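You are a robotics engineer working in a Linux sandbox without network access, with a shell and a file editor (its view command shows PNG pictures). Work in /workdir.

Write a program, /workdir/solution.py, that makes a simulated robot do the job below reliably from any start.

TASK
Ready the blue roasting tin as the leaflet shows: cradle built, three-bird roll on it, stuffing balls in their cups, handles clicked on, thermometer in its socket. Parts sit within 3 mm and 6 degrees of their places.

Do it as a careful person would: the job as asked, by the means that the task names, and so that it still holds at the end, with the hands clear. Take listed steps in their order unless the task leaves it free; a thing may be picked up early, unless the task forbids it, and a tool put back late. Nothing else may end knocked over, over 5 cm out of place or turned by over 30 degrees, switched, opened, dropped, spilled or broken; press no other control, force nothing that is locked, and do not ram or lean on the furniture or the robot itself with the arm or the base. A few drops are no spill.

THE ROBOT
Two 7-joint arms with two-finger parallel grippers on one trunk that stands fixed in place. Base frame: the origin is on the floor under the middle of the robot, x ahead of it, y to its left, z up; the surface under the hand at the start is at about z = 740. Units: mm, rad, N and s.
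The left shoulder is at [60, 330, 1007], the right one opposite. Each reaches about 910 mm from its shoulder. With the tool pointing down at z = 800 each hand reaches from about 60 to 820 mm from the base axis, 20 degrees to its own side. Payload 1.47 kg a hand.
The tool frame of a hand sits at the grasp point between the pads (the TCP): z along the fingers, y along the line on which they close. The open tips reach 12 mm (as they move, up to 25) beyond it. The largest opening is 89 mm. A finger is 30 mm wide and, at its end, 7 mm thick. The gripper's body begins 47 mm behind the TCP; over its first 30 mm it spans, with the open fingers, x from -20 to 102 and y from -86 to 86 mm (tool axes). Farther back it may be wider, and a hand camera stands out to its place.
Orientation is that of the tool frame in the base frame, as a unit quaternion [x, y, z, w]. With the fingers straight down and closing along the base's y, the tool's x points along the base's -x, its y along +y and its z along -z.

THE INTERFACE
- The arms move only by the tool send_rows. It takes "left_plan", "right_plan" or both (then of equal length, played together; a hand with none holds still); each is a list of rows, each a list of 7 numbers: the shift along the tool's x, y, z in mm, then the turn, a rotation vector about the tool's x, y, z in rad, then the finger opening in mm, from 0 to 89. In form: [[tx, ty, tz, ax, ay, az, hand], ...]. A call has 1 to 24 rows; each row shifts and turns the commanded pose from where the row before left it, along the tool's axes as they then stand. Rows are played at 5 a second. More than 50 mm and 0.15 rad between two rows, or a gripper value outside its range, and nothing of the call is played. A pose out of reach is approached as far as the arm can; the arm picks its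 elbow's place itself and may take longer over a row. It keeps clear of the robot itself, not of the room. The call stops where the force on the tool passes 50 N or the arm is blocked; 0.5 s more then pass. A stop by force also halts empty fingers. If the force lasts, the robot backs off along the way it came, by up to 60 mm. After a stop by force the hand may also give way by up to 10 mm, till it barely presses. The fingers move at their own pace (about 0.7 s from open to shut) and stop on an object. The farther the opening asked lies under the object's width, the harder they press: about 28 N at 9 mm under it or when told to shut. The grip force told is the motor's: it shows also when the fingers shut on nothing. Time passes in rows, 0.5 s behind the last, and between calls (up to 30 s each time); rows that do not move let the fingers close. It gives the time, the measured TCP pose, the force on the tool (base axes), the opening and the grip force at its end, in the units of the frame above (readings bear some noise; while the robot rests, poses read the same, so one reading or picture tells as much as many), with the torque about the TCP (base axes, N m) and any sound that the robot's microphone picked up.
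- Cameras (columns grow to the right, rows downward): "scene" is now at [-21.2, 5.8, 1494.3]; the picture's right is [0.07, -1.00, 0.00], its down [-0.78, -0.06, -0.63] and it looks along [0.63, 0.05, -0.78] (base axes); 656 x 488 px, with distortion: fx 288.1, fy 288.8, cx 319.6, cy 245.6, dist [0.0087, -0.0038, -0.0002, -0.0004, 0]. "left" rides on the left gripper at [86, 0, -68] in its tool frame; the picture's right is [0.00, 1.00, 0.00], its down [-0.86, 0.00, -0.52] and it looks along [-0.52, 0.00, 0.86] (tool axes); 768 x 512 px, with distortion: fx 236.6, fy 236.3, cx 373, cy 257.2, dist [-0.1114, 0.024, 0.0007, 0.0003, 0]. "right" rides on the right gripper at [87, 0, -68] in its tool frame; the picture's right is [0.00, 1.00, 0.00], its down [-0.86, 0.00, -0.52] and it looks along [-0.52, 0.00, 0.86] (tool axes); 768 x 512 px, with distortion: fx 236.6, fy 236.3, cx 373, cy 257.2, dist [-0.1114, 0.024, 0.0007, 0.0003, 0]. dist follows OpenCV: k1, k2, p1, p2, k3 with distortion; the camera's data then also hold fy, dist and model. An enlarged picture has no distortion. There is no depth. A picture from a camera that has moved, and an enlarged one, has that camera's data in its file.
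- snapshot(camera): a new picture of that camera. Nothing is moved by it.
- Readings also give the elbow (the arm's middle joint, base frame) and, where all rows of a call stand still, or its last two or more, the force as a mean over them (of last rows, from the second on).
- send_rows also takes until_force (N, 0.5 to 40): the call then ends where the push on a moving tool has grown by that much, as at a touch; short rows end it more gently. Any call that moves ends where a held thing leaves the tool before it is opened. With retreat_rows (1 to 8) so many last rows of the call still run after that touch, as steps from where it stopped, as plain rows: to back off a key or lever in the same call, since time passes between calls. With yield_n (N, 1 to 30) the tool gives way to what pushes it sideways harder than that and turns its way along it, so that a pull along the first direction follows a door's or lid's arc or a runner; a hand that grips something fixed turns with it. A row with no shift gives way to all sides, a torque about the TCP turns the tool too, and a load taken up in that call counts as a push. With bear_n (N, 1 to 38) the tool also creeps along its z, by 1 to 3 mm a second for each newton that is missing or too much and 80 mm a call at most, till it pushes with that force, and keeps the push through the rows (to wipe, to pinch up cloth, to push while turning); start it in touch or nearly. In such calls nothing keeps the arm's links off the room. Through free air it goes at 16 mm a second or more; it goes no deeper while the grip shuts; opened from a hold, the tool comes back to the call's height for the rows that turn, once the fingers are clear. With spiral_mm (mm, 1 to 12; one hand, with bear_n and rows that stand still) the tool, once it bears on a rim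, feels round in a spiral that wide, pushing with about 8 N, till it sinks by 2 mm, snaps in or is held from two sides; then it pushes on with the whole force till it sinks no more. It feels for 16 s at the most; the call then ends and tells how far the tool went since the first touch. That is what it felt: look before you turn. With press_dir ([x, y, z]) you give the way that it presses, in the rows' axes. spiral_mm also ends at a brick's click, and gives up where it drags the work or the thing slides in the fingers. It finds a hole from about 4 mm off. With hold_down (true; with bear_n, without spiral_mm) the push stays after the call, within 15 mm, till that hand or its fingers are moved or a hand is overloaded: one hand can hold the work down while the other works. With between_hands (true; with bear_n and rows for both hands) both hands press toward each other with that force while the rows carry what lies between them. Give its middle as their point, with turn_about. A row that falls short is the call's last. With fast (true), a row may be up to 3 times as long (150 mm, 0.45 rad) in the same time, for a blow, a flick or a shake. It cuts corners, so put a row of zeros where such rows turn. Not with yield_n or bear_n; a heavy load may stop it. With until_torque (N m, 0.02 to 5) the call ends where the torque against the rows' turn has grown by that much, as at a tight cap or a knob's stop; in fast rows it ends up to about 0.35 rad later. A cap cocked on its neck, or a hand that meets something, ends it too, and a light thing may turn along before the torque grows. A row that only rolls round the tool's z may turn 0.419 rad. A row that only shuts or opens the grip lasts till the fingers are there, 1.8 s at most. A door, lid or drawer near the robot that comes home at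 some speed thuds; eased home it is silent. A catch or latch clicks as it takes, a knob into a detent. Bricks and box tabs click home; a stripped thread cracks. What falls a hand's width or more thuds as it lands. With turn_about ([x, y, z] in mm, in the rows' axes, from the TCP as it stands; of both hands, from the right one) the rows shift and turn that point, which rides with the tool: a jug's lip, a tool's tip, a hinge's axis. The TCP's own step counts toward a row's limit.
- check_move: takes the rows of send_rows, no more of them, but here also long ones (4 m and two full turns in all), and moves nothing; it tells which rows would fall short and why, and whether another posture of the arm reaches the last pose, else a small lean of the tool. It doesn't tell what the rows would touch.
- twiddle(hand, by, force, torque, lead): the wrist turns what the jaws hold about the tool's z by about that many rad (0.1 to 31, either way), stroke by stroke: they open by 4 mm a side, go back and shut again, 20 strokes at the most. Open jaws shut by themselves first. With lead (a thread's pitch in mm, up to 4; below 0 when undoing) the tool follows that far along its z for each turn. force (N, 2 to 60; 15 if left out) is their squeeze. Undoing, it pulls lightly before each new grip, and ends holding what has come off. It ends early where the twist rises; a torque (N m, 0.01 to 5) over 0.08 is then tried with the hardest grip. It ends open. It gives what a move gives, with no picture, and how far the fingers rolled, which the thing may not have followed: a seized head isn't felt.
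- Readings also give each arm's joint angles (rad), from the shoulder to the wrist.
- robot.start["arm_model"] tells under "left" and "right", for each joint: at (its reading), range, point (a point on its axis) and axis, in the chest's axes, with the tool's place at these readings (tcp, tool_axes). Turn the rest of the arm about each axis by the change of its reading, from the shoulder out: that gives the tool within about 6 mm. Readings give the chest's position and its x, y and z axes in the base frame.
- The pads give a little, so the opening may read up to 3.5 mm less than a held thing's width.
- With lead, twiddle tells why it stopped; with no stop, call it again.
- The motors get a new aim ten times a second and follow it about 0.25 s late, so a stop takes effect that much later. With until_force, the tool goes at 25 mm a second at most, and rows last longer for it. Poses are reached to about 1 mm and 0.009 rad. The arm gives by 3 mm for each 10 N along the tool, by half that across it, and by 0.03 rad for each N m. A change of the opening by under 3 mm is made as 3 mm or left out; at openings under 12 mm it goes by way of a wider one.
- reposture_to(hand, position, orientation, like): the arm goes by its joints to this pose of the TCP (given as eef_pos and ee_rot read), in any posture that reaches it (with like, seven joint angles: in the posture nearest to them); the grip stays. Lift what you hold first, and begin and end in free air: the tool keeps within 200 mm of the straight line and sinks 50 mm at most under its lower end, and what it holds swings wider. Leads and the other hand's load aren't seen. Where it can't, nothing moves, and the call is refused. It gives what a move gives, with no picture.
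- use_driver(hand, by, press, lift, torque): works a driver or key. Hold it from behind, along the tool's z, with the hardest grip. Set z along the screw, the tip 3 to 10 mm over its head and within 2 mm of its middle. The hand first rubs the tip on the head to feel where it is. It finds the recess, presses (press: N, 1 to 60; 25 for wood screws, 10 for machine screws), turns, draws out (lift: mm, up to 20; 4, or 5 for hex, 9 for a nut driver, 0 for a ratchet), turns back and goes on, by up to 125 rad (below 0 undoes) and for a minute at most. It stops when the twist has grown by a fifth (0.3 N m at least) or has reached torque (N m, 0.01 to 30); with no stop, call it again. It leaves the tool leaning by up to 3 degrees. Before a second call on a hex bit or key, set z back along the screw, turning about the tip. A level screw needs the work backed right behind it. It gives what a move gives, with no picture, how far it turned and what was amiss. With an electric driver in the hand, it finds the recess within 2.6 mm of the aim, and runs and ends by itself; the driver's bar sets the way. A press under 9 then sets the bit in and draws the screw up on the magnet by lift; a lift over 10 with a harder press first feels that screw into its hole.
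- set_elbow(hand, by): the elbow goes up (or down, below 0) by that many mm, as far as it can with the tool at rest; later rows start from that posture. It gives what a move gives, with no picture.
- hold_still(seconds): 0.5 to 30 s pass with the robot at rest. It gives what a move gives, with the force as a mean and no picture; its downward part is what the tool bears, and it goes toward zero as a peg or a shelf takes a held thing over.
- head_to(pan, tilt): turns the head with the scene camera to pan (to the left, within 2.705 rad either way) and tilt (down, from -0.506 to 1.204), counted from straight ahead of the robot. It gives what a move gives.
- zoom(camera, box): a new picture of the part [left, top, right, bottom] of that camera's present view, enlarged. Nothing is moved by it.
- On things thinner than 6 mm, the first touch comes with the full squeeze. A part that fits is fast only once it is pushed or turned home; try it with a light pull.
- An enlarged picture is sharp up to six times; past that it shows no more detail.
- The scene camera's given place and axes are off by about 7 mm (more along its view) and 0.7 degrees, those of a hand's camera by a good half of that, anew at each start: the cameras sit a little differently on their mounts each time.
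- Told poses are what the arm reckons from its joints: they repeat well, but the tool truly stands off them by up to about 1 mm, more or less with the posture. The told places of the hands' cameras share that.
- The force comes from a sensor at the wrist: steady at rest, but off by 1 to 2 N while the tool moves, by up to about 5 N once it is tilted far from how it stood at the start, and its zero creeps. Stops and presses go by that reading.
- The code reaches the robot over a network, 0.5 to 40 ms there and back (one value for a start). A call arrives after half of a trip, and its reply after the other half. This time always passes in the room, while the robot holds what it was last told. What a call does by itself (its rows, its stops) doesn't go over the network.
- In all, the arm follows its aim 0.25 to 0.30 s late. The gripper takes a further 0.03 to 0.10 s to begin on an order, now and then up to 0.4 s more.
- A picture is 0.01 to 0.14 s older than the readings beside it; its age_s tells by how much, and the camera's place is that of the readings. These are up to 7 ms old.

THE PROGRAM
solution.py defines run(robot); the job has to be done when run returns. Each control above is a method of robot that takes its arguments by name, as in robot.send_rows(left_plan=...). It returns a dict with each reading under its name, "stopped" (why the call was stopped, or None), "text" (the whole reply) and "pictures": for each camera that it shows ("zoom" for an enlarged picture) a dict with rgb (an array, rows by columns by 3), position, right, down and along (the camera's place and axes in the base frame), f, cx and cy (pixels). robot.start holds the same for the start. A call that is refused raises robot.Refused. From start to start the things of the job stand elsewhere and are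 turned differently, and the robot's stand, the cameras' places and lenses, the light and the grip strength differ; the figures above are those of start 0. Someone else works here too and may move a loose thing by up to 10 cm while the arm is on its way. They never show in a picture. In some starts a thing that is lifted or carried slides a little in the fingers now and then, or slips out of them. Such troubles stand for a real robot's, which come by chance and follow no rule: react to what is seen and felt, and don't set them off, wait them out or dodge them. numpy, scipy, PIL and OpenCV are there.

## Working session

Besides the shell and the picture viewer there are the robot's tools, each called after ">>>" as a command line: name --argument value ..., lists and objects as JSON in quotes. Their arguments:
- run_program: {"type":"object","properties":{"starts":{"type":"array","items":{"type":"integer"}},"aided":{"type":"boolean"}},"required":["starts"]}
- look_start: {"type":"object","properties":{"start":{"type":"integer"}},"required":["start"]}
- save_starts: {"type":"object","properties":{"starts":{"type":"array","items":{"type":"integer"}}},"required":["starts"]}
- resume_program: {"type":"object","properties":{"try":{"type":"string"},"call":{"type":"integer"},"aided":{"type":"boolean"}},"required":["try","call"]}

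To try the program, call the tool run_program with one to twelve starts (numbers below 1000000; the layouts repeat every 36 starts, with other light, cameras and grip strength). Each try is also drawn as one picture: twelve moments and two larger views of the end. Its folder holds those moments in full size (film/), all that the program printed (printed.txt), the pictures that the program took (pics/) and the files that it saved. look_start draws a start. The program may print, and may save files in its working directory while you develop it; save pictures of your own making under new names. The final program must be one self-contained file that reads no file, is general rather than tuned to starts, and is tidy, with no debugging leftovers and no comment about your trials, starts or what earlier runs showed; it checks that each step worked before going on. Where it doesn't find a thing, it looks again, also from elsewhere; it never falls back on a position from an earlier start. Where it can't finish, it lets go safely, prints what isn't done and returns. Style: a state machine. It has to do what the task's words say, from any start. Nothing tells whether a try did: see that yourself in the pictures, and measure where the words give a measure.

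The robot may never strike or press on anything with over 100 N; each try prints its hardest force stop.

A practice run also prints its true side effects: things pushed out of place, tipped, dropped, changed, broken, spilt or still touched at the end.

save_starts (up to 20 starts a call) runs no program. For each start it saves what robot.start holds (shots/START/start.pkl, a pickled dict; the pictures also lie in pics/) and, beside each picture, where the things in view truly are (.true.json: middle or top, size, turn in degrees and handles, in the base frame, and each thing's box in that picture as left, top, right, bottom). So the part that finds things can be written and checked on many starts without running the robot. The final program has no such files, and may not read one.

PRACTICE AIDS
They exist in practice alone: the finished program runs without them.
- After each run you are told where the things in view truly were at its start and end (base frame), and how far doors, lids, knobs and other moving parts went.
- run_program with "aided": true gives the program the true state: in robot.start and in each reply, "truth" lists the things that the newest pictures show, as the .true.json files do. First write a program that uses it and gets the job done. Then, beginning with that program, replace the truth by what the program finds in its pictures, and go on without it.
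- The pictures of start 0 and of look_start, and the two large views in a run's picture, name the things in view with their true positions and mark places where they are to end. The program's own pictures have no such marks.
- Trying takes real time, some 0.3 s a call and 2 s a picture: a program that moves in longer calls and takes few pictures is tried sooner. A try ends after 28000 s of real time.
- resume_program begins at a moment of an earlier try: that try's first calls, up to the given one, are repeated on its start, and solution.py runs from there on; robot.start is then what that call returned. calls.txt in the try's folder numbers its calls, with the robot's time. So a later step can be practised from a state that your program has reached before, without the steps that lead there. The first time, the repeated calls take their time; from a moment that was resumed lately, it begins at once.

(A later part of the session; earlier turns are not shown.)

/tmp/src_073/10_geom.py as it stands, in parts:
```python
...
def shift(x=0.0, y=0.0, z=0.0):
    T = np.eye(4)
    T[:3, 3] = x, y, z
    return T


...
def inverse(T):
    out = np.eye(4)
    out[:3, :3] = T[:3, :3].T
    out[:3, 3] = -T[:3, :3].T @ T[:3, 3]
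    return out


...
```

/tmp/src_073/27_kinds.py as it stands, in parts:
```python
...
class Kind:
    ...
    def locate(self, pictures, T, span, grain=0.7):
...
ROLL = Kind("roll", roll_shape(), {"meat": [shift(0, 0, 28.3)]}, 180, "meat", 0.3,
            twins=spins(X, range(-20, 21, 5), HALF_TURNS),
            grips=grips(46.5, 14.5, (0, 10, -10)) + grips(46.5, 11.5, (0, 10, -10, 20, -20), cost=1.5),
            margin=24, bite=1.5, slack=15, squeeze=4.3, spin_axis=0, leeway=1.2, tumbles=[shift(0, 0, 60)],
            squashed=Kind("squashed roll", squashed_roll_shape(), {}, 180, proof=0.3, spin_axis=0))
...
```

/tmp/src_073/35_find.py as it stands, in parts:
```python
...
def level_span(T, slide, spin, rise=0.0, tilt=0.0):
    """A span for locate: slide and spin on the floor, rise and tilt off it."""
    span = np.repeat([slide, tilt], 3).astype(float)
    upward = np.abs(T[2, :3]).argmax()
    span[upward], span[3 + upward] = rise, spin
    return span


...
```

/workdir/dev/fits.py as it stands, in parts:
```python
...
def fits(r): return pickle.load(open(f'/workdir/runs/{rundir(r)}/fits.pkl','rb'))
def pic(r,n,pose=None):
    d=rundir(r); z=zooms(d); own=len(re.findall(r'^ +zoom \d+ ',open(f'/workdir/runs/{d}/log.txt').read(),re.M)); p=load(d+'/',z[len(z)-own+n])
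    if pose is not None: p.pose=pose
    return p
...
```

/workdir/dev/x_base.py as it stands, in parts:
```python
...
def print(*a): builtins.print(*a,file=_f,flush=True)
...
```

```bash
cd /workdir && awk '/^move .* roll/{c++} c>=1{print}' runs/073_start119/log.txt | grep "zoom\|^==\|SLID" | head -30 | tr '\n' ' '; cat dev/zs.py
```

```text
== AIM     zoom 104 [248, 71, 741, 399]     zoom 105 [123, 77, 605, 398] == GRASP     zoom 106 [99, 91, 621, 439]     zoom 107 [75, 114, 632, 485] == LIFT     zoom 108 [75, 114, 632, 485] SLID [  8.06  -0.   -15.76   0.     1.42  -0.  ] == CARRY     zoom 109 [0, 5, 752, 506] SLID [-4.07  0.   10.85  0.   14.47 -0.  ] == CARRY     zoom 110 [43, 0, 702, 439] == RECOVER == SURVEY     zoom 111 [369, 264, 581, 422]     zoom 112 [215, 252, 411, 398]     zoom 113 [84, 239, 273, 380]     zoom 114 [381, 186, 512, 283]     zoom 115 [267, 179, 391, 271]     zoom 116 [158, 165, 294, 267] == CARRY     zoom 117 [43, 0, 702, 439] == RECOVER == INSPECT     zoom 118 [165, 0, 639, 316]     zoom 119 [98, 0, 571, 314] == CHOOSE == CONFIRM import sys,glob,cv2,numpy as np,os
# zs.py RUN W COLS indices(from the end if negative)
d=sorted(glob.glob(f'/workdir/runs/{sys.argv[1]}*'))[0]
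fs=sorted(glob.glob(d+'/pics/*zoom*.png'),key=lambda f:int(os.path.basename(f).split('_')[0]))
W,C=int(sys.argv[2]),int(sys.argv[3]); ims=[]
for a in sys.argv[4:]:
    im=cv2.resize(cv2.imread(fs[int(a)]),(W,W*2//3),interpolation=cv2.INTER_AREA); cv2.putText(im,a,(5,25),0,0.8,(255,255,255),2); ims.append(im)
while len(ims)%C: ims.append(np.zeros_like(ims[0]))
cv2.imwrite('/workdir/m1.png',np.vstack([np.hstack(ims[i:i+C]) for i in range(0,len(ims),C)])); print(len(fs))
```

```bash
cd /workdir && python3 dev/zs.py 073_start119 540 3 105 106 107 108 109 110
```

```text
236
```

View /workdir/m1.png

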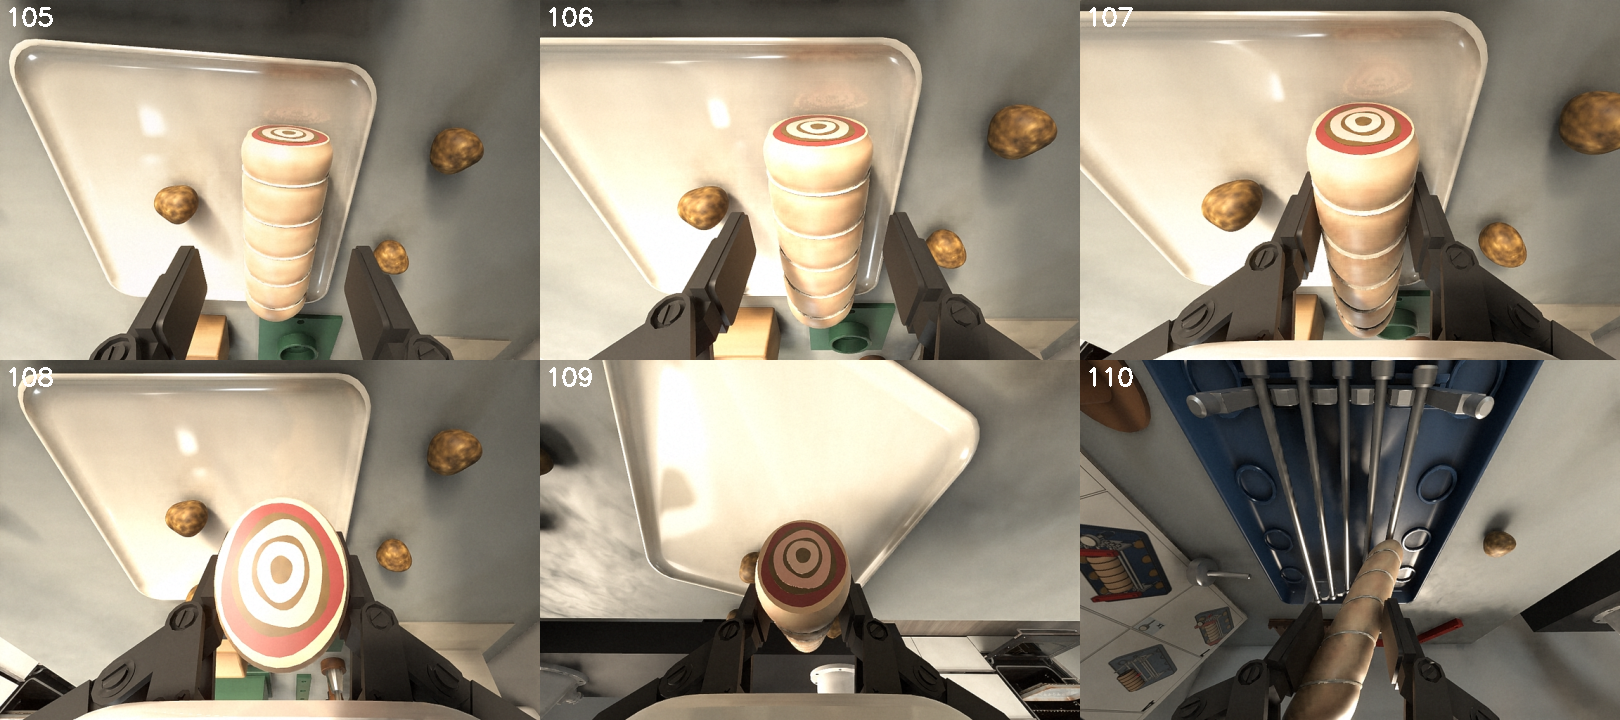

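```bash
cd /workdir && cat src/60_world.py; grep -n "roll" runs/073_start119/log.txt | head -20 | cut -c1-200
```

```text
# ---------------------------------------------------------------- what is known about the table

class Setback(Exception):
    """A step didn't work out."""


class World:
    """Poses are in the base frame, but that of the held part is in the tool frame.

    doubts are finds that a close look did not bear out. sightings counts close looks at the tin where it now stands."""

    def __init__(self, hands=()):
        self.hands, self.steps = hands, leaflet_steps()
        self.room = Thing(ROOM, flat(230, 570, TABLE, 0))
        self.tin = self.tray = self.stand = self.held = None
        self.leaflets, self.racks, self.loose, self.doubts = [], {}, [], []
        self.lumps, self.cached, self.sightings = np.zeros((0, 3)), (None, None), 0

    @property
    def places(self):
        return [place for step in self.steps for place in step]

    @property
    def placed(self):
        return [place.part for place in self.places if place.part]

    def due(self):
        """The next place to fill: of the empty ones in the first unfinished step, the hardest to reach."""
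        def distance(place):
            return min(np.linalg.norm((self.tin.pose @ place.pose)[:3, 3] - shoulder(side)) for side in (1, -1))

        empty = ([place for place in step if not place.part] for step in self.steps)
        return max(next(filter(None, empty), []), key=distance, default=None)

    def missing(self, kind):
        return kind.count - sum(thing.kind is kind for thing in (*self.placed, *self.loose, self.held) if thing)

    def mistakes(self):
        return [thing for thing in self.doubts if sum(overlap(thing, other) for other in self.doubts) > 1]

    def things(self, without=None):
        things = self.room, *self.leaflets, *self.racks.values(), self.tin, self.tray, self.stand, *self.placed, *self.loose
        return [thing for thing in things if thing and thing is not without]

    def clutter(self, without=None):
        things = self.things(without)
        state = (len(self.lumps), *(thing.pose.tobytes() for thing in things))
        if state != self.cached[0]:
            self.cached = state, Clutter(np.concatenate([self.lumps] + [thing.skin for thing in things]))
        return self.cached[1]

    def bounds(self):
        """The corners of the part of the table on which the kit may lie."""
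        return self.room.pose[:2, 3] + [10, -980], self.room.pose[:2, 3] + [770, -10]

    def in_tin(self, point):
        return (np.abs(carry(inverse(self.tin.pose), point)[:2]) < (148, 108)).all()

    def floor(self, point):
        on_tray = self.tray and (np.abs(carry(inverse(self.tray.pose), point)[:2]) < 116).all()
        return TABLE + TIN_FLOOR * bool(on_tray or self.in_tin(point))

    def move_tin(self, T):
        self.tin.pose = flat(*T[:2, 3], TABLE, yaw_of(T))
        for place in self.places:
            if place.part:
                place.part.pose = self.tin.pose @ place.pose

    def install(self, thing, place):
        self.loose.remove(thing)
        place.part, thing.pose = thing, self.tin.pose @ place.pose

    def shade(self, pictures, thing):
        """Tells the pictures what may stand between them and the thing."""
        near = [other for other in self.things(thing) if np.linalg.norm(other.pose[:3, 3] - thing.pose[:3, 3]) < 290]
        for picture in pictures:
            picture.screens = [*picture.fingers, *(solid for other in near for solid in other.solids)]
            if self.held and picture.fingers and thing.kind not in (self.held.kind, self.held.kind.squashed):
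                picture.screens += list(self.held.kind.shape.solids_at(picture.tool @ self.held.pose))

    def fit(self, pictures, thing, *spans, turns=()):
        """The thing's pose by close pictures, or None if they don't bear it out.

        A later span, or the thing after one of the turns, has to fit clearly better."""
        kind, best, needed = thing.kind, None, thing.kind.proof
        self.shade(pictures, thing)
        for way, span in itertools.product((np.eye(4), *turns), spans):
            T, proof = kind.locate(pictures, thing.pose @ way, (np.reshape(span, (2, 3)) @ np.abs(way[:3, :3]).round()).ravel())
            log("  fit", kind.name, pv(T), "moved", untwist(inverse(thing.pose) @ T), "proof", proof)  #dev
            _FITS.append((kind.name, [p.number for p in pictures], [p.pose for p in pictures], T, proof))  #dev
            if proof > needed:
                best, needed = T, proof + 0.07
        return best

    def find_room(self, picture, span):
        T, proof = locate([picture], ROOM.shape, self.room.pose, [span, span, 0, 0, 0, 0], 1.0)
        log("room", pv(T), proof)  #dev
        if proof < 0.2:
            raise Setback("the table's edges are not in sight")
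        return T

    def find_leaflets(self, view):
        T, proof = locate([view.picture], LEAFLET.shape, self.room.pose @ shift(608, -430), [100, 100, 0, 0, 0, 3], 1.5)
        log("leaflet", pv(T), proof)  #dev
        if proof < 0.4:
            raise Setback("the leaflet is not in sight")
        self.leaflets = [Thing(LEAFLET, T), Thing(LEAFLET, T @ shift(-12, -715))]

    def find_tin(self, view):
        if self.tin and self.in_view(view, self.tin, 1.5):
            return
        found = view.hunt(TIN, *self.bounds(), wipe=False)
        if not found:
            raise Setback("the tin is not in sight")
        ends, self.sightings = [found[0].pose @ flip for flip in HALF_TURNS], 0
        if self.placed:
            self.move_tin(min(ends, key=lambda T: apart(T, self.tin.pose)[1]))
        else:
            self.tin = Thing(TIN, max(ends, key=lambda T: support([view.picture], TIN.shape, T)))
        log("tin", pv(self.tin.pose))  #dev

    def share_shown(self, pictures, thing):
        """How much of the thing's outline is in these pictures and not hidden by something else."""
        def count(framed):
            return sum(len(picture.outline(thing.kind.shape, thing.pose, framed=framed)[0]) for picture in pictures)

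        self.shade(pictures, thing)
        shown = count(True)
        for picture in pictures:
            picture.screens = []
        return shown / max(count(False), 1)

    def in_view(self, view, thing, share):
        """Whether the view shows the thing about where it is thought to be, with that share of the usual proof."""
        self.shade([view.whole], thing)
        proof = locate([view.whole], thing.kind.shape, thing.pose, level_span(thing.pose, 5, 0), 1.0)[1]
        log("  in view", thing.kind.name, pv(thing.pose), proof)  #dev
        return bool(proof > share * thing.kind.proof)

    def forget_absent(self, view):
        self.loose = [thing for thing in self.loose
                      if self.share_shown([view.whole], thing) < 0.5 or self.in_view(view, thing, 0.7)]

    def hunt(self, view, kind, count=1):
        things = view.hunt(kind, *self.bounds(), count, self.loose + self.mistakes()) if count > 0 else []
        for thing in things:
            height = thing.pose[2, 3] + self.floor(thing.pose[:3, 3]) - TABLE
            thing.pose[:3, 3] = view.picture.at_height(view.picture.project(thing.pose[:3, 3]), height)
            log("  found", kind.name, pv(thing.pose))  #dev
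        return things

    def find_parts(self, view):
        """Adds the loose parts that the view shows clearly to those that are known. Returns those that need a close look."""
        for thing in (*self.leaflets, self.tin, *self.placed, *self.loose):
            view.cover(thing)
        self.tray = self.tray or next(iter(view.hunt(TRAY, *self.bounds(), wipe=False)), None)
        self.stand = self.stand or next(iter(self.hunt(view, STAND)), None)
        if self.stand:
            view.cover(self.stand)
        for kind in (ROLL, BALL, HANDLE):
            self.loose += self.hunt(view, kind, self.missing(kind))
        for kind, rack in RACKS.items():
            for row in self.hunt(view, rack.row, self.missing(kind) // kind.count):
                self.racks[kind] = Thing(rack.kind, row.pose)
                self.loose += [Thing(kind, row.pose @ slot) for slot in rack.slots]
        suspects = [thing for kind in RACKS for thing in self.hunt(view, kind, self.missing(kind))]
        for thing in filter(None, (self.tray, *self.racks.values())):
            view.cover(thing)
        lumps = view.lumps()
        self.lumps = lumps[lumps[:, 0] > self.bounds()[0][0]]
        view.wipe(morph(view.masks["tinted"] | view.masks["brown"], cv2.MORPH_DILATE, 9))
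        if self.missing(THERMOMETER):
            suspects += self.hunt(view, THERMOMETER, 2)
            suspects += [Thing(THERMOMETER, self.stand.pose @ IN_STAND)] if self.stand else []
        return suspects

    def verify(self, pictures, place, tolerance):
        """Measures a part against its place. One that is off counts as loose again, and one that isn't seen as lost."""
        thing = place.part
        spans = [[6, 6, 1, 0, 0, 0]] if thing.kind is BALL else [[6, 6, 0, 0, 0, 3], [6, 6, 6, 3, 3, 3]]
        T = self.fit(pictures, thing, *spans)
        log("placed", thing.kind.name, None if T is None else untwist(inverse(thing.pose) @ T))  #dev
        if T is not None:
            if np.linalg.norm((T - thing.pose)[:3, 3] * [1, 1, 0.6]) < tolerance + thing.kind.leeway:
                return True
            thing.pose = T
            self.loose.append(thing)
        place.part = None
        return False

    def verify_shown(self, pictures, kinds, tolerance):
        for place in self.places:
            if place.part and place.kind in kinds and self.share_shown(pictures, place.part) > 0.65:
                self.verify(pictures, place, tolerance)

    def adopt(self):
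        """Counts loose parts as placed that already sit in a place of the present step."""
        step = next((step for step in self.steps if not all(place.part for place in step)), [])
        for place, thing in itertools.product(step, self.loose):
            if not place.part and thing.kind is place.kind and thing.kind is not HANDLE and thing in self.loose:
                twins = self.tin.pose @ place.pose @ np.array(place.kind.twins)
                if any(distance < 1.5 and angle < 8 for distance, angle in (apart(T, thing.pose) for T in twins)):
                    self.install(thing, place)

    def take_stock(self, pictures):
        """Checks the known parts against close pictures; those that have gone count as missing."""
        for thing in list(self.loose):
            if self.share_shown(pictures, thing) > 0.65:
                T = self.fit(pictures, thing, level_span(thing.pose, 6, 4, 2, 1), level_span(thing.pose, 14, 9, 3, 3))
                if T is None:
                    self.loose.remove(thing)
                else:
                    thing.pose = T

    def could_lie(self, thing):
        """Whether the thing would rest on the table or on something known, rather than be sunk in or float."""
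        lowest, (low, high) = thing.skin[:, 2].min() - TABLE, self.bounds()
        if (thing.pose[:2, 3] < low - 10).any() or (thing.pose[:2, 3] > high + 10).any():
            return False
        return -4 < lowest < 8 or (lowest > 0 and self.clutter().gap_to(thing.skin) < 6)

    def find_strays(self, pictures, kind, point, reach, certainty):
        """Adds the missing parts of a kind that the pictures show for certain within reach of point. Returns likely ones."""
        while self.missing(kind):
            found = strays(self, pictures, kind, point, reach)
            log("strays", kind.name, [(pv(t.pose), round(float(p), 2)) for t, p in found[:4]])  #dev
            if not found or found[0][1] < certainty:
                return [thing for thing, proof in found[:2] if proof > kind.proof]
            thing = found[0][0]
            _FITS.append((kind.name, [p.number for p in pictures], [p.pose for p in pictures], thing.pose, found[0][1]))  #dev
            self.loose.append(thing)
            self.lumps = self.lumps[cKDTree(thing.skin[:, :2]).query(self.lumps[:, :2])[0] > 25]
        return []


def best_find(finds):
    return max(finds, key=lambda find: find[1])


def strays(world, pictures, kind, point, reach):
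    """Things of a kind that would account for what the known things leave unexplained, with their proof, the best first."""
    known, leads = world.things(), []
    rests = [T for some in kind.rests.values() for T in some] + list(kind.tumbles)
    for picture in pictures:
        picture.screens = [*picture.fingers, *(solid for board in world.leaflets for solid in board.solids)]
        view = Overview(from_above([picture], point - reach - 130, point + reach + 130))
        view.picture.screens = picture.screens
        view.picture = view.picture.without(known)
        for board in world.leaflets:
            view.cover(board)
        leads += view.leads(kind, kind.colour or "edges", rests, point[:2] - reach, point[:2] + reach, True)[:15]
    views, tried, found = [picture.without(known) for picture in pictures], [], []
    for _, T in sorted(leads, key=lambda lead: -lead[0]):
        if len(tried) < 14 and not any(distance < 10 and angle < 15 for distance, angle in (apart(T, S) for S in tried)):
            tried.append(T)
            T, proof = best_find(kind.locate(views, T, level_span(T, *span), 1.0) for span in ((12, 6, 20, 12), (24, 10, 20, 20)))
            if proof > 0.7 * kind.proof:
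                found.append(best_find([(T, proof), kind.locate(views, T, level_span(T, 7, 6, 7, 12))]))
    things, others = [], [other for other in world.loose + world.placed if other.kind is kind]
    for T, proof in sorted(found, key=lambda find: -find[1]):
        thing = Thing(kind, T)
        if world.could_lie(thing) and not any(apart(other.pose, T)[0] < 5 for other in others):
            things.append((thing, proof))
            others.append(thing)
    return things


92:roll meat [0.32, 0.16]
93:  found roll (724.9 -160.3 772.3 yaw 93.9 z 0.000 0.000 1.000)
938:move right roll (724.9 -160.3 783.9 yaw 93.9 z 0.000 0.000 -1.000) -> (661.8 111.1 814.6 yaw 90.1 z 0.259 0.000 -0.966) True
952:  fit roll (729.1 -160.3 773.2 yaw 90.0 z -0.000 0.004 1.000) moved [-0.26 -4.23  0.87  0.    0.21 -3.86] proof 0.5
953:  fit roll (729.1 -160.8 772.8 yaw 89.9 z -0.000 0.013 1.000) moved [-0.81 -4.25  0.48  0.    0.74 -3.96] proof 0.49
958:  fit roll (729.5 -159.8 773.2 yaw 90.1 z -0.000 0.004 1.000) moved [ 0.5  -0.41  0.    0.    0.    0.08] proof 0.52
967:  fit squashed roll (729.6 -159.2 772.6 yaw 90.0 z -0.002 0.004 1.000) moved [ 0.84 -0.23 -0.32 -0.    0.15 -0.02] proof 0.41
973:  fit squashed roll (729.5 -155.8 820.7 yaw 90.0 z -0.003 0.047 0.999) moved [ 3.77  0.   -1.22 -0.    2.23 -0.  ] proof 0.18
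974:  fit squashed roll (729.4 -151.1 837.7 yaw 90.0 z -0.003 -0.017 1.000) moved [ 8.32 -0.   15.8   0.   -1.42  0.  ] proof 0.45
985:  fit squashed roll (433.1 -260.0 815.2 yaw 0.3 z 0.046 -0.003 0.999) moved [ 0.9   0.   -2.2  -0.    2.67 -0.  ] proof 0.16
986:  fit squashed roll (427.0 -260.0 808.8 yaw 0.2 z -0.250 -0.004 0.968) moved [ -5.26  -0.    -8.64   0.   -14.47  -0.  ] proof 0.31
998:SETBACK the roll has slipped out of the fingers
1046:SETBACK the roll has slipped out of the fingers
1053:LOST roll
1113:strays roll [('(717.3 115.6 802.6 yaw 175.2 z -0.019 0.002 1.000)', 0.4), ('(696.1 117.2 797.6 yaw -4.1 z -0.191 -0.005 0.982)', 0.4), ('(674.0 118.8 793.3 yaw -3.5 z -0.394 0.012 0.919)', 0.33),
1134:searching [717.31 115.65 802.62] [125, 126, 127] close roll
1135:strays roll [('(694.0 118.3 797.4 yaw 175.1 z -0.148 0.014 0.989)', 0.35), ('(716.3 115.8 801.6 yaw -4.8 z 0.024 0.002 1.000)', 0.28)]
1156:searching [696.11 117.17 797.57] [128, 129, 130] close roll
1157:strays roll [('(696.8 117.4 804.4 yaw 175.9 z -0.123 0.009 0.992)', 0.35), ('(671.6 120.1 795.7 yaw -4.9 z -0.240 0.010 0.971)', 0.31)]
1185:strays roll [('(696.0 117.3 798.6 yaw 176.1 z -0.195 0.013 0.981)', 0.41), ('(715.8 115.8 801.9 yaw 175.1 z 0.034 -0.005 0.999)', 0.38), ('(742.1 113.6 801.5 yaw 175.0 z 0.059 -0.003 0.998)', 0.3
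```

```bash
cd /workdir && cat dev/fits.py; cat src/15_dev.py | cut -c1-220; cat dev/tinset.py | head -30
```

```text
import sys; sys.path.insert(0,'/workdir/dev')
import v; v.log=lambda *a:None
from v import *
import os,re
KINDS={k.name:k for k in (TIN,FRAME,ROD,ROLL,BALL,HANDLE,THERMOMETER,STAND,TRAY,ROLL.squashed)}
def rundir(r): return os.path.basename(sorted(glob.glob(f'/workdir/runs/{r}*'))[0])
def fits(r): return pickle.load(open(f'/workdir/runs/{rundir(r)}/fits.pkl','rb'))
def pic(r,n,pose=None):
    d=rundir(r); z=zooms(d); own=len(re.findall(r'^ +zoom \d+ ',open(f'/workdir/runs/{d}/log.txt').read(),re.M)); p=load(d+'/',z[len(z)-own+n])
    if pose is not None: p.pose=pose
    return p
if __name__=='__main__':
    # fits.py RUN W COLS zoomnumbers...
    r=sys.argv[1]; F=fits(r); ims=[]
    for a in sys.argv[4:]:
        n=int(a.rstrip('x')); items=[]; p=pic(r,n)
        for name,nums,poses,T,proof in F:
            if n in nums: p.pose=poses[nums.index(n)]; items.append((KINDS[name].shape,T))
        im=draw(p,[] if a.endswith('x') else items[-3:],max(1,int(sys.argv[2])/768),0.75); cv2.putText(im,a,(5,25),0,0.8,(255,255,255),2); ims.append(cv2.resize(im,(int(sys.argv[2]),int(sys.argv[2])*2//3),interpolation=cv2.INTER_AREA))
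    if os.path.exists('/workdir/m1.png'): os.remove('/workdir/m1.png')
    sheet(ims,int(sys.argv[3]))
import pickle, time, json  #dev
_LOG = []; _FITS = []; _CALLS = [0, 0, 0]  #dev
def log(*a):  #dev
    if not _LOG: _LOG.append(open("log.txt", "w") if "OFFLINE" not in globals() else None); np.set_printoptions(precision=2, suppress=True, linewidth=200)  #dev
    print(*[round(float(v), 2) if isinstance(v, (float, np.floating)) else v for v in a], file=_LOG[0], flush=True)  #dev
def log_reply(h, r):  #dev
    _CALLS[0] += hasattr(h, 'aim')  #dev
    extra = [l for l in r["text"].split("\n") if not l.startswith(("left_", "right_", "t:", "chest", "head pan", "left joints al", "right joints al", "stopped in"))]  #dev
    e = untwist(inverse(h.aim) @ h.pose) if hasattr(h, "aim") else 0  #dev
    log("   ", h.name[0], "t", r["t"], h.pose[:3, 3], "e", e, "F", h.force, "M", h.torque, "gap", h.gap, h.squeeze, "q", "[" + " ".join("%.3f" % a for a in h.joints) + "]", (r["stopped"] or "")[:(300 if "left the" in (r[
def pv(T):  #dev
    return "(%.1f %.1f %.1f yaw %.1f z %.3f %.3f %.3f)" % (*T[:3, 3], yaw_of(T), *T[:3, 2])  #dev
STOP = [99]  #dev
def _plain(o, memo, robot):  #dev
    if id(o) in memo: return ("ref", memo[id(o)])  #dev
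    if o is robot: return ("robot",)  #dev
    if type(o).__name__ == "Wrapped": return ("robot",)  #dev
    if isinstance(o, Kind): return ("kind", o.name if o.name != "rack" else [k for k, r in RACKS.items() if r.kind is o][0].name + " rack")  #dev
    if isinstance(o, (Clutter, Picture, Exception)): return ("v", None)  #dev
    if isinstance(o, np.ndarray) and o.dtype == np.uint8: return ("rgb", o.shape)  #dev
    if isinstance(o, (list, tuple)): return (type(o).__name__, [_plain(x, memo, robot) for x in o])  #dev
    if isinstance(o, dict): return ("dict", [(_plain(k, memo, robot), _plain(x, memo, robot)) for k, x in o.items()])  #dev
    if type(o).__name__ in globals() and hasattr(o, "__dict__") and not isinstance(o, Enum):  #dev
        memo[id(o)] = n = len(memo); return ("obj", type(o).__name__, n, {k: _plain(x, memo, robot) for k, x in o.__dict__.items() if k != "cached"})  #dev
    return ("v", o) if not isinstance(o, Enum) else ("state", o.name)  #dev
def _revive(p, memo, robot):  #dev
    t = p[0]  #dev
    if t == "ref": return memo[p[1]]  #dev
    if t == "robot": return robot  #dev
    if t == "state": return State[p[1]]  #dev
    if t == "kind": return {**{k.name: k for k in globals().values() if isinstance(k, Kind)}, **{k.name + " rack": r.kind for k, r in RACKS.items()}}[p[1]]  #dev
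    if t == "rgb": return np.zeros(p[1], np.uint8)  #dev
    if t in ("list", "tuple"): return {"list": list, "tuple": tuple}[t](_revive(x, memo, robot) for x in p[1])  #dev
    if t == "dict": return {_revive(k, memo, robot): _revive(x, memo, robot) for k, x in p[1]}  #dev
    if t == "obj":  #dev
        memo[p[2]] = o = object.__new__(globals()[p[1]])  #dev
        if p[1] == "World": o.cached = (None, None)  #dev
        for k, x in p[3].items(): setattr(o, k, _revive(x, memo, robot))  #dev
        return o  #dev
    return p[1]  #dev
_STATES = []; _SEARCHES = []  #dev
def checkpoint(job, state):  #dev
    if "OFFLINE" in globals(): return  #dev
    if state.name in ("CHOOSE", "SEAT", "RECOVER", "CARRY", "FINISH", "RELEASE", "INSPECT", "DONE"):  #dev
        log("checkpoint", len(_STATES), "call", _CALLS[0] + _CALLS[2]); _STATES.append((state.name, _CALLS[0] + _CALLS[2], _plain(job, {}, job.robot)))  #dev
        pickle.dump(_STATES[-1], open("state%03d.pkl" % (len(_STATES) - 1), "wb")); pickle.dump(_FITS, open("fits.pkl", "wb"))  #dev
        if state.name == "CHOOSE" and len(job.world.placed) >= STOP[0]: Job.choose = lambda s: State.FINISH  #dev
import sys; sys.path.insert(0,'/workdir/dev')
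from fits import *
class R: start={}
def state(r,n): return v._revive(pickle.load(open(f'/workdir/runs/{rundir(r)}/state{n:03d}.pkl','rb'))[2],{},R)
def tinset(r,truth):
    L=open(f'/workdir/runs/{rundir(r)}/log.txt').read().split('\n'); F=[f for f in fits(r) if f[0]=='tin']; k=-1; out=[]; cp=None; st=''
    for l in L:
        if l.startswith('== '): st=l[3:]
        if l.startswith('checkpoint'): cp=int(l.split()[1])
        m=re.match(r' +([lr]) t .* gap ([\d.]+)',l)
        if m: side,gap=m.group(1),float(m.group(2))
        if l.startswith('  fit tin'):
            k+=1
            if st not in('CARRY','CHECK'): continue
            job=state(r,cp+(st=='CHECK')); h=[h for h in job.hands if h.name[0]==side][0]
            p=pic(r,F[k][1][0],F[k][2][0]); p.tool=p.told@inverse(h.camera_on_tool)
            fingers=Shape(mesh=100.0)
            for (low,high),s in itertools.product(finger_boxes(gap),(1,-1)): fingers.box(low*[1,s,1],high*[1,s,1])
            p.fingers=list(fingers.solids_at(p.tool)); job.world.move_tin(truth)
            job.world.shade([p],job.world.tin,job.held if st=='CARRY' else None); p.number=F[k][1][0]; p.fields={}
            out.append((r,side,st,len(job.world.placed),p.number,p.pose,p.screens,[(t.kind.name,t.pose) for t in job.world.placed]))
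    return out
if __name__=='__main__':
    T=flat(665,60,740,-90)
    S=tinset('011',T)+tinset('015',T); pickle.dump(S,open('/workdir/dev/tinset.pkl','wb')); print(len(S))
```

```bash
cd /workdir && cat > dev/rollperiod.py <<'EOF'
import sys; sys.path.insert(0,'/workdir/dev')
from fits import *
for d in sorted(sum((glob.glob(f'/workdir/runs/{a}_*') for a in sys.argv[1:]),[])):
    r=os.path.basename(d)
    try: F=[f for f in fits(r) if f[0]=='roll' and len(f[1])==2]
    except Exception as e: continue
    if not F: continue
    name,nums,poses,T,proof=F[0]
    try: ps=[pic(r,n,p) for n,p in zip(nums,poses)]
    except Exception as e: print(r,e); continue
    out=[]
    for k in (0,1,-1):
        S,p=ROLL.locate(ps,T@shift(27.4*k),level_span(T,10,6,3,1)); out.append('%+.0f:%.2f'%((inverse(T)@S)[0,3],p))
    print(r,'%.2f'%proof,*out,flush=True)
EOF
python3 dev/rollperiod.py 073 064 060; grep -h "^roll meat" runs/0{40,42,53,60,64,73}_*/log.txt | awk '{print $3}' | tr -d '[,]' | sort -n | tr '\n' ' '
```

```text
060_start27 0.67 +0:0.63 +27:0.45 -28:0.52
060_start28 0.69 -1:0.66 +28:0.54 -26:0.47
060_start29 0.66 -0:0.61 +27:0.49 -28:0.41
060_start30 0.66 -0:0.60 +27:0.48 -27:0.42
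060_start31 0.74 +0:0.69 +27:0.49 -27:0.56
060_start32 0.66 -1:0.61 +27:0.49 -27:0.42
060_start33 0.63 -1:0.60 +28:0.49 -27:0.39
060_start34 0.61 +0:0.56 +27:0.48 -27:0.36
060_start35 0.73 +0:0.68 +28:0.48 -28:0.56
064_start36 0.71 -0:0.67 +27:0.55 -27:0.43
064_start37 0.73 +0:0.68 +28:0.46 -28:0.56
064_start40 0.70 -0:0.65 +28:0.54 -27:0.43
064_start49 0.75 -1:0.70 +28:0.55 -27:0.49
064_start56 0.59 -0:0.53 +28:0.44 -28:0.35
064_start59 0.68 -0:0.63 +28:0.51 -27:0.43
064_start64 0.69 -0:0.64 +28:0.52 -26:0.46
064_start69 0.67 -0:0.62 +27:0.51 -28:0.42
064_start70 0.70 -1:0.65 +28:0.53 -26:0.43
064_start71 0.71 +0:0.65 +27:0.46 -28:0.54
073_start107 0.71 -0:0.66 +26:0.46 -28:0.52
073_start108 0.58 +0:0.52 +28:0.43 -25:0.36
073_start110 0.65 -0:0.61 +28:0.51 -26:0.43
073_start112 0.74 -0:0.68 +27:0.54 -28:0.47
073_start114 0.69 -1:0.65 +28:0.50 -26:0.46
073_start119 0.50 -0:0.46 +26:0.41 -30:0.57
073_start121 0.69 +0:0.63 +29:0.52 -27:0.41
073_start127 0.68 +0:0.61 +27:0.43 -27:0.45
073_start131 0.69 -0:0.64 +27:0.51 -27:0.40
073_start136 0.67 +0:0.61 +28:0.51 -28:0.41
073_start141 0.69 +0:0.64 +28:0.53 -27:0.43
073_start142 0.67 -0:0.62 +28:0.51 -26:0.43
   0.15 0.16 0.21 0.32 0.39 0.43 0.48 0.48 0.48 0.49 0.49 0.49 0.5 0.5 0.5 0.51 0.51 0.52 0.53 0.53 0.53 0.53 0.53 0.54 0.54 0.55 0.55 0.55 0.55 0.55 0.56 0.56 0.56 0.57 0.57 0.57 0.57 0.58 0.58 0.58 0.58 0.59 0.59 0.59 0.59 0.59 0.6 0.6 0.6 0.6 0.6 0.6 0.61 0.61 0.63 0.63 0.64 0.64 0.66 0.67 0.67 0.7 
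```

```bash
cd /workdir && s=127; grep -v "zoom\|^play\|in view\|checkpoint" runs/073_start$s/log.txt | sed 's/ q \[[^]]*\]//; s/ e \[[^]]*\]//; s/ M \[[^]]*\]//' | cut -c1-190 > /tmp/l.txt; grep -n "^move .* ball\|SETBACK\|SLID\|== GRASP\|== DRAG" /tmp/l.txt | tail -32 | cut -c1-190; cat src/70_plan.py
```

```text
109:== GRASP
126:SETBACK the arm was stopped on its way
171:== GRASP
224:== GRASP
273:== GRASP
304:SLID [ 1.57 -0.   -1.09 -0.   -1.52  0.  ]
343:== GRASP
398:== GRASP
453:== GRASP
508:== GRASP
587:== GRASP
603:SLID [-1.47 -0.    0.48 -0.    1.17 -0.01]
632:move left ball (614.4 -57.0 778.6 yaw -75.0 z -0.117 -0.103 -0.988) -> (754.2 63.4 779.0 yaw 0.0 z 0.069 -0.139 -0.988) True
638:== GRASP
658:move left ball (478.0 19.3 775.4 yaw -45.1 z -0.050 -0.149 -0.988) -> (754.2 63.4 779.0 yaw 0.0 z 0.069 -0.139 -0.988) True
664:== GRASP
684:move left ball (478.3 19.1 775.1 yaw -45.1 z -0.050 -0.149 -0.988) -> (754.2 63.4 779.0 yaw 0.0 z 0.069 -0.139 -0.988) True
690:== GRASP
713:move left ball (477.7 19.5 776.0 yaw -45.1 z -0.050 -0.149 -0.988) -> (754.2 63.4 779.0 yaw 0.0 z 0.069 -0.139 -0.988) True
719:== GRASP
742:move left ball (478.4 19.7 776.0 yaw -45.1 z -0.050 -0.140 -0.989) -> (754.2 63.4 779.0 yaw 0.0 z 0.069 -0.139 -0.988) True
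748:== GRASP
771:move left ball (478.1 19.7 774.8 yaw -45.1 z -0.050 -0.140 -0.989) -> (754.2 63.4 779.0 yaw 0.0 z 0.069 -0.139 -0.988) True
777:== GRASP
800:SETBACK shifting the ball doesn't bring it within reach
809:SETBACK shifting the ball doesn't bring it within reach
815:SETBACK shifting the ball doesn't bring it within reach
821:SETBACK shifting the ball doesn't bring it within reach
827:SETBACK shifting the ball doesn't bring it within reach
833:SETBACK shifting the ball doesn't bring it within reach
# ---------------------------------------------------------------- choosing grips and paths

HOVER, LEAST_ROOM = 70.0, 0.6


@dataclass(eq=False)
class Move:
    """One hand takes a thing with the tool at pick, and lets go of it with the tool at put.

    place is None where the thing is only shifted, and grip too where the fingers, open by opening, only drag it.
    stopover holds the pose on the table that the thing is shifted to, if one is planned."""

    hand: Hand
    thing: Thing
    grip: Grip
    opening: float
    pick: np.ndarray
    put: np.ndarray
    place: Place = None
    stopover: tuple = ()


def backed(T, by=HOVER):
    return T @ shift(0, 0, -by)


class Options:
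    """Tool poses for one end of a move, by grip, site and twin. The room round one is checked once it is a favourite.

    The fingers open by spread beyond the grip's width, and the tool needs room to rise by lift."""

    def __init__(self, hand, holds, sites, clutter_at, spread, lift=50):
        self.hand, self.holds, self.clutter_at, self.spread, self.lift = hand, holds, clutter_at, spread, lift
        self.poses = poses = sites @ np.array([grip.pose for grip in holds])[:, None, None]
        lean = np.degrees(np.arccos(np.clip(-poses[..., 2, 2], -1, 1)))
        heights = sites[..., 2, 3] - sites[..., 2, 3].min(-1, keepdims=True)
        self.costs = np.where(lean < 62, 0.03 * lean + 0.5 * heights, np.inf)
        for variants in (poses, backed(poses), raised(poses, lift)):
            able = np.isfinite(self.costs)
            self.costs[able] += strain(hand.side, variants[able]) / 3
        for T in hand.failures:
            self.costs += 6 * (np.abs(poses - T).max(-2) @ [25, 25, 25, 1] < 9)
        self.checked = np.zeros(self.costs.shape, bool)

    def best(self):
        return self.costs.reshape(len(self.costs), -1).min(1)

    def favourite(self, k):
        return (k, *np.unravel_index(self.costs[k].argmin(), self.costs.shape[1:]))

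    def settled(self, k):
        """Whether the favourite with grip k has been checked before; checks it otherwise."""
        index = self.favourite(k)
        if self.checked[index]:
            return True
        T, clutter, shut, room = self.poses[index], self.clutter_at(index[1]), self.holds[k].width, 12.0
        wide, risen = shut + self.spread, raised(T, self.lift)
        for pose, gap in ((T, wide), (T, shut), (backed(T, 20), wide), (backed(T), wide), (raised(T, 0.4 * self.lift), shut),
                          (risen, shut)):
            room = clutter.round_hand(pose, gap, room) if room > LEAST_ROOM else room
        for pose in (T, backed(T), risen):
            room = min(room, clutter.round_arm(self.hand.side, pose) / 2) if room > LEAST_ROOM else room
        self.costs[index] += 6 / room - 6 / 12 if room > LEAST_ROOM else np.inf
        self.checked[index] = True
        return False


def best_pair(pairs):
    """Of pairs of Options (picks and puts, one pair a hand, the first preferred) the easiest two poses with the same grip.

    Returns the hand, the grip, the site's number and the two poses; None if there are none."""
    holds = pairs[0][0].holds
    extras = np.add.outer(0.7 * np.arange(len(pairs)), [grip.cost for grip in holds])
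    totals = np.array([picks.best() + puts.best() for picks, puts in pairs]) + extras
    while np.isfinite(totals.min()):
        choice, k = np.unravel_index(totals.argmin(), totals.shape)
        picks, puts = pairs[choice]
        if all(options.settled(k) for options in sorted((puts, picks), key=lambda options: options.costs.size)):
            pick = picks.favourite(k)
            return picks.hand, holds[k], pick[1], picks.poses[pick], puts.poses[puts.favourite(k)]
        totals[choice, k] = picks.costs[k].min() + puts.costs[k].min() + extras[choice, k]
    return None


def plan_move(world, hands, things, goals, rough=False):
    """The easiest way to take one of the things to one of the goal poses, or None."""
    kind = things[0].kind
    holds = [grip for grip in kind.grips if rough or not grip.rough]
    starts = np.array([thing.pose for thing in things])[:, None] @ np.array(kind.twins)
    round_thing = functools.cache(lambda k: world.clutter(things[k]))
    round_goal = world.clutter(things[0] if len(things) == 1 else None)
    found = best_pair([(Options(hand, holds, starts, round_thing, kind.margin),
                        Options(hand, holds, np.array(goals)[None], lambda _: round_goal, kind.slack)) for hand in hands])
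    if found is None:
        return None
    hand, grip, site, pick, put = found
    return Move(hand, things[site], grip, grip.width + kind.margin, pick, put, stopover=(put @ inverse(grip.pose),))


def plan_put(world, hand, width, goals):
    """The best of the goal poses for the thing that the hand holds, or None."""
    held, clutter = world.held, world.clutter()
    puts = Options(hand, [Grip(inverse(held.pose), width)], np.array(goals)[None], lambda _: clutter,
                   held.kind.slack)
    while np.isfinite(puts.best()[0]):
        if puts.settled(0):
            return goals[puts.favourite(0)[2]]
    return None


def seats(world, place):
    """All the poses in which a part may be let go of at its place."""
    twins = place.kind.twins
    if place.kind is BALL:
        twins = [raised(T, by) for T in spins(Z, (90, 98, 82), HALF_TURNS) for by in (0, 5, 9)]
    return world.tin.pose @ raised(place.pose, place.drop) @ np.array(twins)


def free_spots(world, without=None):
    """Spots on the free table in front of the robot, the handiest first."""
    xs, ys = np.arange(max(world.bounds()[0][0] + 60, 300), 640, 20), np.arange(-300, 400, 20)
    spots = np.array([spot for spot in itertools.product(xs, ys) if world.floor((*spot, 0)) == TABLE])
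    spots = spots[cKDTree(world.clutter(without).points[:, :2]).query(spots)[0] > 45]
    return spots[np.argsort(np.linalg.norm((spots - [400, 0]) * [1, 1.3], axis=1))]


def rest_spots(world, thing, lay, count=14):
    """Poses in which the thing could be laid down on the free table in that way."""
    kind, low = thing.kind, world.bounds()[0]
    taken, chosen, poses = cKDTree(world.clutter(thing).points[:, :2]), [], []
    yaws = np.arange(0, 360 if lay[2, 2] < 0.9 else kind.period or 1, 30)
    for spot in free_spots(world, thing):
        if len(chosen) < count and all(np.linalg.norm(spot - other) > 50 for other in chosen):
            turned = [flat(*spot, TABLE, yaw) @ lay for yaw in yaws]
            turned = [T for T in turned if taken.query(carry(T, kind.shape.skin[::5])[:, :2])[0].min() > 25
                      and carry(T, kind.shape.skin)[:, 0].min() > low[0] + 25]
            chosen, poses = chosen + [spot] * bool(turned), poses + turned
    return poses


def plan_relay(world, hands, things, goals):
    """A move to a spot on the table from which the goals are reached: at once, or by way of the kind's earlier lays."""
    kind = things[0].kind
    for remove, lay in enumerate(kind.lays):
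        stops, reached = [Thing(kind, T) for T in rest_spots(world, things[0], lay)], []
        for _ in range(4):
            onward = plan_move(world, world.hands, stops, goals, rough=remove > 0) if stops and len(goals) else None
            if not onward:
                break
            reached += list(onward.thing.pose @ np.array(kind.twins))
            move = plan_move(world, hands, things, reached[-len(kind.twins):], rough=True)
            if move:
                return move
            stops.remove(onward.thing)
        goals = reached
    return None


@functools.cache
def hooks():
    """Poses of the shut fingers just behind a handle, down at the floor or only over its upper edge.

    The origin is on the floor, and x points into the handle's side."""
    outline, poses = Shape(1.5), []
    for (low, high), k in itertools.product(finger_boxes(0)[:3], (1, -1)):
        outline.box(low * [1, k, 1], high * [1, k, 1], edges=True)
    for lean, bearing, yaw in itertools.product((5, 16, 27, 36, 44, 51), range(0, 360, 30), range(0, 360, 30)):
        T = tool_pose((0, 0, 0), yaw, lean * turn(Z, bearing)[:2, 0])
        for height, play in ((2.5, 3), (9, 1.5)):
            points = carry(T, outline.points)
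            lowest = points[:, 2].min()
            points = points[points[:, 2] < lowest + 16 - height]
            front = points[points[:, 0] > points[:, 0].max() - 1.5]
            if front[:, 2].min() < lowest + 3 or np.ptp(points[:, 0]) < 50:
                pose = shift(-play - points[:, 0].max(), -front[:, 1].mean(), height - lowest) @ T
                poses.append(Grip(pose, 0, 0.05 * (20 - np.ptp(front[:, 1])) + 0.03 * np.ptp(points[:, 0]) + 0.2 * height))
    return poses


def pushed(thing, contact, step):
    """Where a thing on the floor goes when a point of it is pushed along by a short step."""
    lever = contact - thing.pose[:3, 3]
    spread = thing.kind.shape.skin.var(0).sum()
    angle = np.degrees(np.cross(lever, step)[2] / (spread + lever[:2] @ lever[:2]))
    return Thing(thing.kind, flat(*contact + step, angle) @ shift(*-contact) @ thing.pose)


def shoves(world, thing):
    """For each place at a handle's sides and ends: its pose, the poses to which it could be pushed, and what each gains."""
    clutter, spot = world.clutter(thing), free_spots(world)[0]
    base = flat(*thing.pose[:2, 3], world.floor(thing.pose[:3, 3]), yaw_of(thing.pose))
    faces = [flat(along, -9, 0, 90) for along in (0, 25, -25, 52, -52)] + [shift(-66)]
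    least, tall = min(clutter.gap_to(thing.skin) - 0.5, 4), cKDTree(clutter.tall[:, :2])

    def remoteness(thing):
        headroom = min(tall.query(thing.pose[:2, 3])[0], 70)
        return np.linalg.norm(thing.skin[:, :2] - spot, axis=1).mean() - 2 * min(clutter.gap_to(thing.skin), 12) - 1.5 * headroom

    for face in (base @ twin @ face for twin in HALF_TURNS for face in faces):
        ends, gains = [], []
        for skew in (0, 20, -20):
            step, moved = 10 * (face @ turn(Z, skew))[:3, 0], thing
            for count in range(1, 9):
                moved = pushed(moved, face[:3, 3] + (count - 1) * step, step)
                if clutter.gap_to(moved.skin) < least or apart(moved.pose, thing.pose)[1] > 35:
                    break
                gain = remoteness(thing) - remoteness(moved)
                if gain > 4:
                    ends, gains = ends + [shift(*(count + 0.3) * step) @ face], gains + [gain]
        if ends:
            yield face, np.array(ends), np.array(gains)


def plan_drag(world, hands, things):
    """A move that sets the shut fingers against one of the handles and brings it toward free room, or None."""
    choices = [(thing, *shove) for thing in things for shove in shoves(world, thing)]
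    for thing, face, ends, gains in sorted(choices, key=lambda choice: -choice[-1].max()):
        clutter = world.clutter(thing)
        pairs = [[Options(hand, hooks(), sites, lambda _: clutter, 0, 0) for sites in (face[None, None], ends[None])]
                 for hand in hands]
        for _, puts in pairs:
            puts.costs -= 0.08 * gains
        found = best_pair(pairs)
        if found:
            hand, _, _, pick, put = found
            if clutter.round(hand.side, (pick + put) / 2, 0) > LEAST_ROOM:
                return Move(hand, thing, None, 0, pick, put)
    return None


def plan_step(world, hands, things, place):
    """A move straight to the place, or else one that makes such a move possible."""
    goals = seats(world, place)
    move = plan_move(world, hands, things, goals)
    if move:
        move.place, move.stopover = place, ()
    move = move or plan_relay(world, hands, things, goals)
    return move or (plan_drag(world, hands, things) if place.kind is HANDLE else None)


def within_reach(side, T):
    """T, drawn in toward the shoulder as far as the arm needs."""
    inward = unit((shoulder(side) - T[:3, 3]) * [1, 1, 0])
    poses = np.array([shift(*(inward * by)) @ T for by in range(0, 200, 10)])
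    return poses[(posture(side, poses)[0][:, 3] > 0.66).argmax()]


def detours(side, A, B):
    """Ways from A to B as lists of stops: straight, then over ever higher arches, then round by chance."""
    def lifted(T, height):
        return within_reach(side, raised(T, height - T[2, 3])) if height > T[2, 3] else T

    for height in (0, 850, 875, 900, 930, 970):
        yield [A, lifted(A, height), lifted(B, height), B]
    random = np.random.default_rng(0)
    for k in range(400):
        stops = []
        for near, far in ((A, B), (B, A)):
            T = (near if random.random() < 0.7 else far).copy()
            T[:3, 3] = near[:3, 3] + (far - near)[:3, 3] * random.uniform(0, 0.5)
            scatter = (30 + k / 3) * random.normal([-0.4, -0.4 * side, 0.8], 0.7)
            scatter[2] = max(scatter[2], min(A[2, 3], B[2, 3]) - T[2, 3])
            stops.append(within_reach(side, shift(*scatter) @ T))
        yield [A, *stops, B]


def plan_path(hand, goal, clutter, load=None):
    """Straight legs from the hand's pose to goal that keep clear, or None. load: points on what the hand holds."""
    def room(T):
        space = clutter.round(hand.side, T, max(hand.opening, hand.gap), 16)
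        if load is not None:
            points = carry(T, load)
            space = min(space, clutter.gap_to(points), points[:, 2].min() - TABLE)
        return space

    def passable(path):
        if np.abs(np.diff(posture(hand.side, path)[0], axis=0)).max() > 0.6:
            return False
        if np.isinf(strain(hand.side, path[2:], 0.15)).any():
            return False
        needs = np.min([0.7 * space - 1 + 0.08 * np.linalg.norm(path[:, :3, 3] - T[:3, 3], axis=1)
                        for T, space in ends], 0)
        return all(room(path[k]) >= min(needs[k], 14) for k in np.random.default_rng(0).permutation(len(path)))

    ends = [(T, room(T)) for T in (hand.aim, goal)]
    for stops in detours(hand.side, hand.aim, goal):
        legs = [sweep(hand.side, A, B) for A, B in zip(stops, stops[1:]) if A is not B]
        if passable(np.concatenate(legs)):
            return legs
    return None


def stretches(legs, angle):
    """The legs, cut up and grouped so that the tool turns by about angle at most in a group: the elbow drifts as it turns."""
    groups = [[]]
    for leg in legs:
        first, *others = np.array_split(leg, int(sum(apart(A, B)[1] for A, B in zip(leg, leg[1:])) / angle) + 1)
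        groups[-1].append(first)
        groups += [[piece] for piece in others]
    return groups


def viewpoint(hand, clutter, point, distance, twist_by=0.0):
    """A pose from which the hand's camera sees the point, the camera's side turned by twist_by from outward."""
    outward = unit((point - shoulder(hand.side))[:2])
    yaw = np.degrees(np.arctan2(outward[1], outward[0])) + twist_by
    for farther, lean, slant in itertools.product((0, 40, 90), (0, 15, 30), (26, 13, 0)):
        T = tool_pose((0, 0, 0), yaw, outward * lean)
        ray = carry(T @ turn(Y, -slant), Z)
        T = shift(*(point - (distance + farther) * ray - carry(T, hand.camera_on_tool[:3, 3]))) @ T
        if strain(hand.side, T) < 3 and clutter.round(hand.side, T, hand.opening) > 18:
            return T
    return None
```

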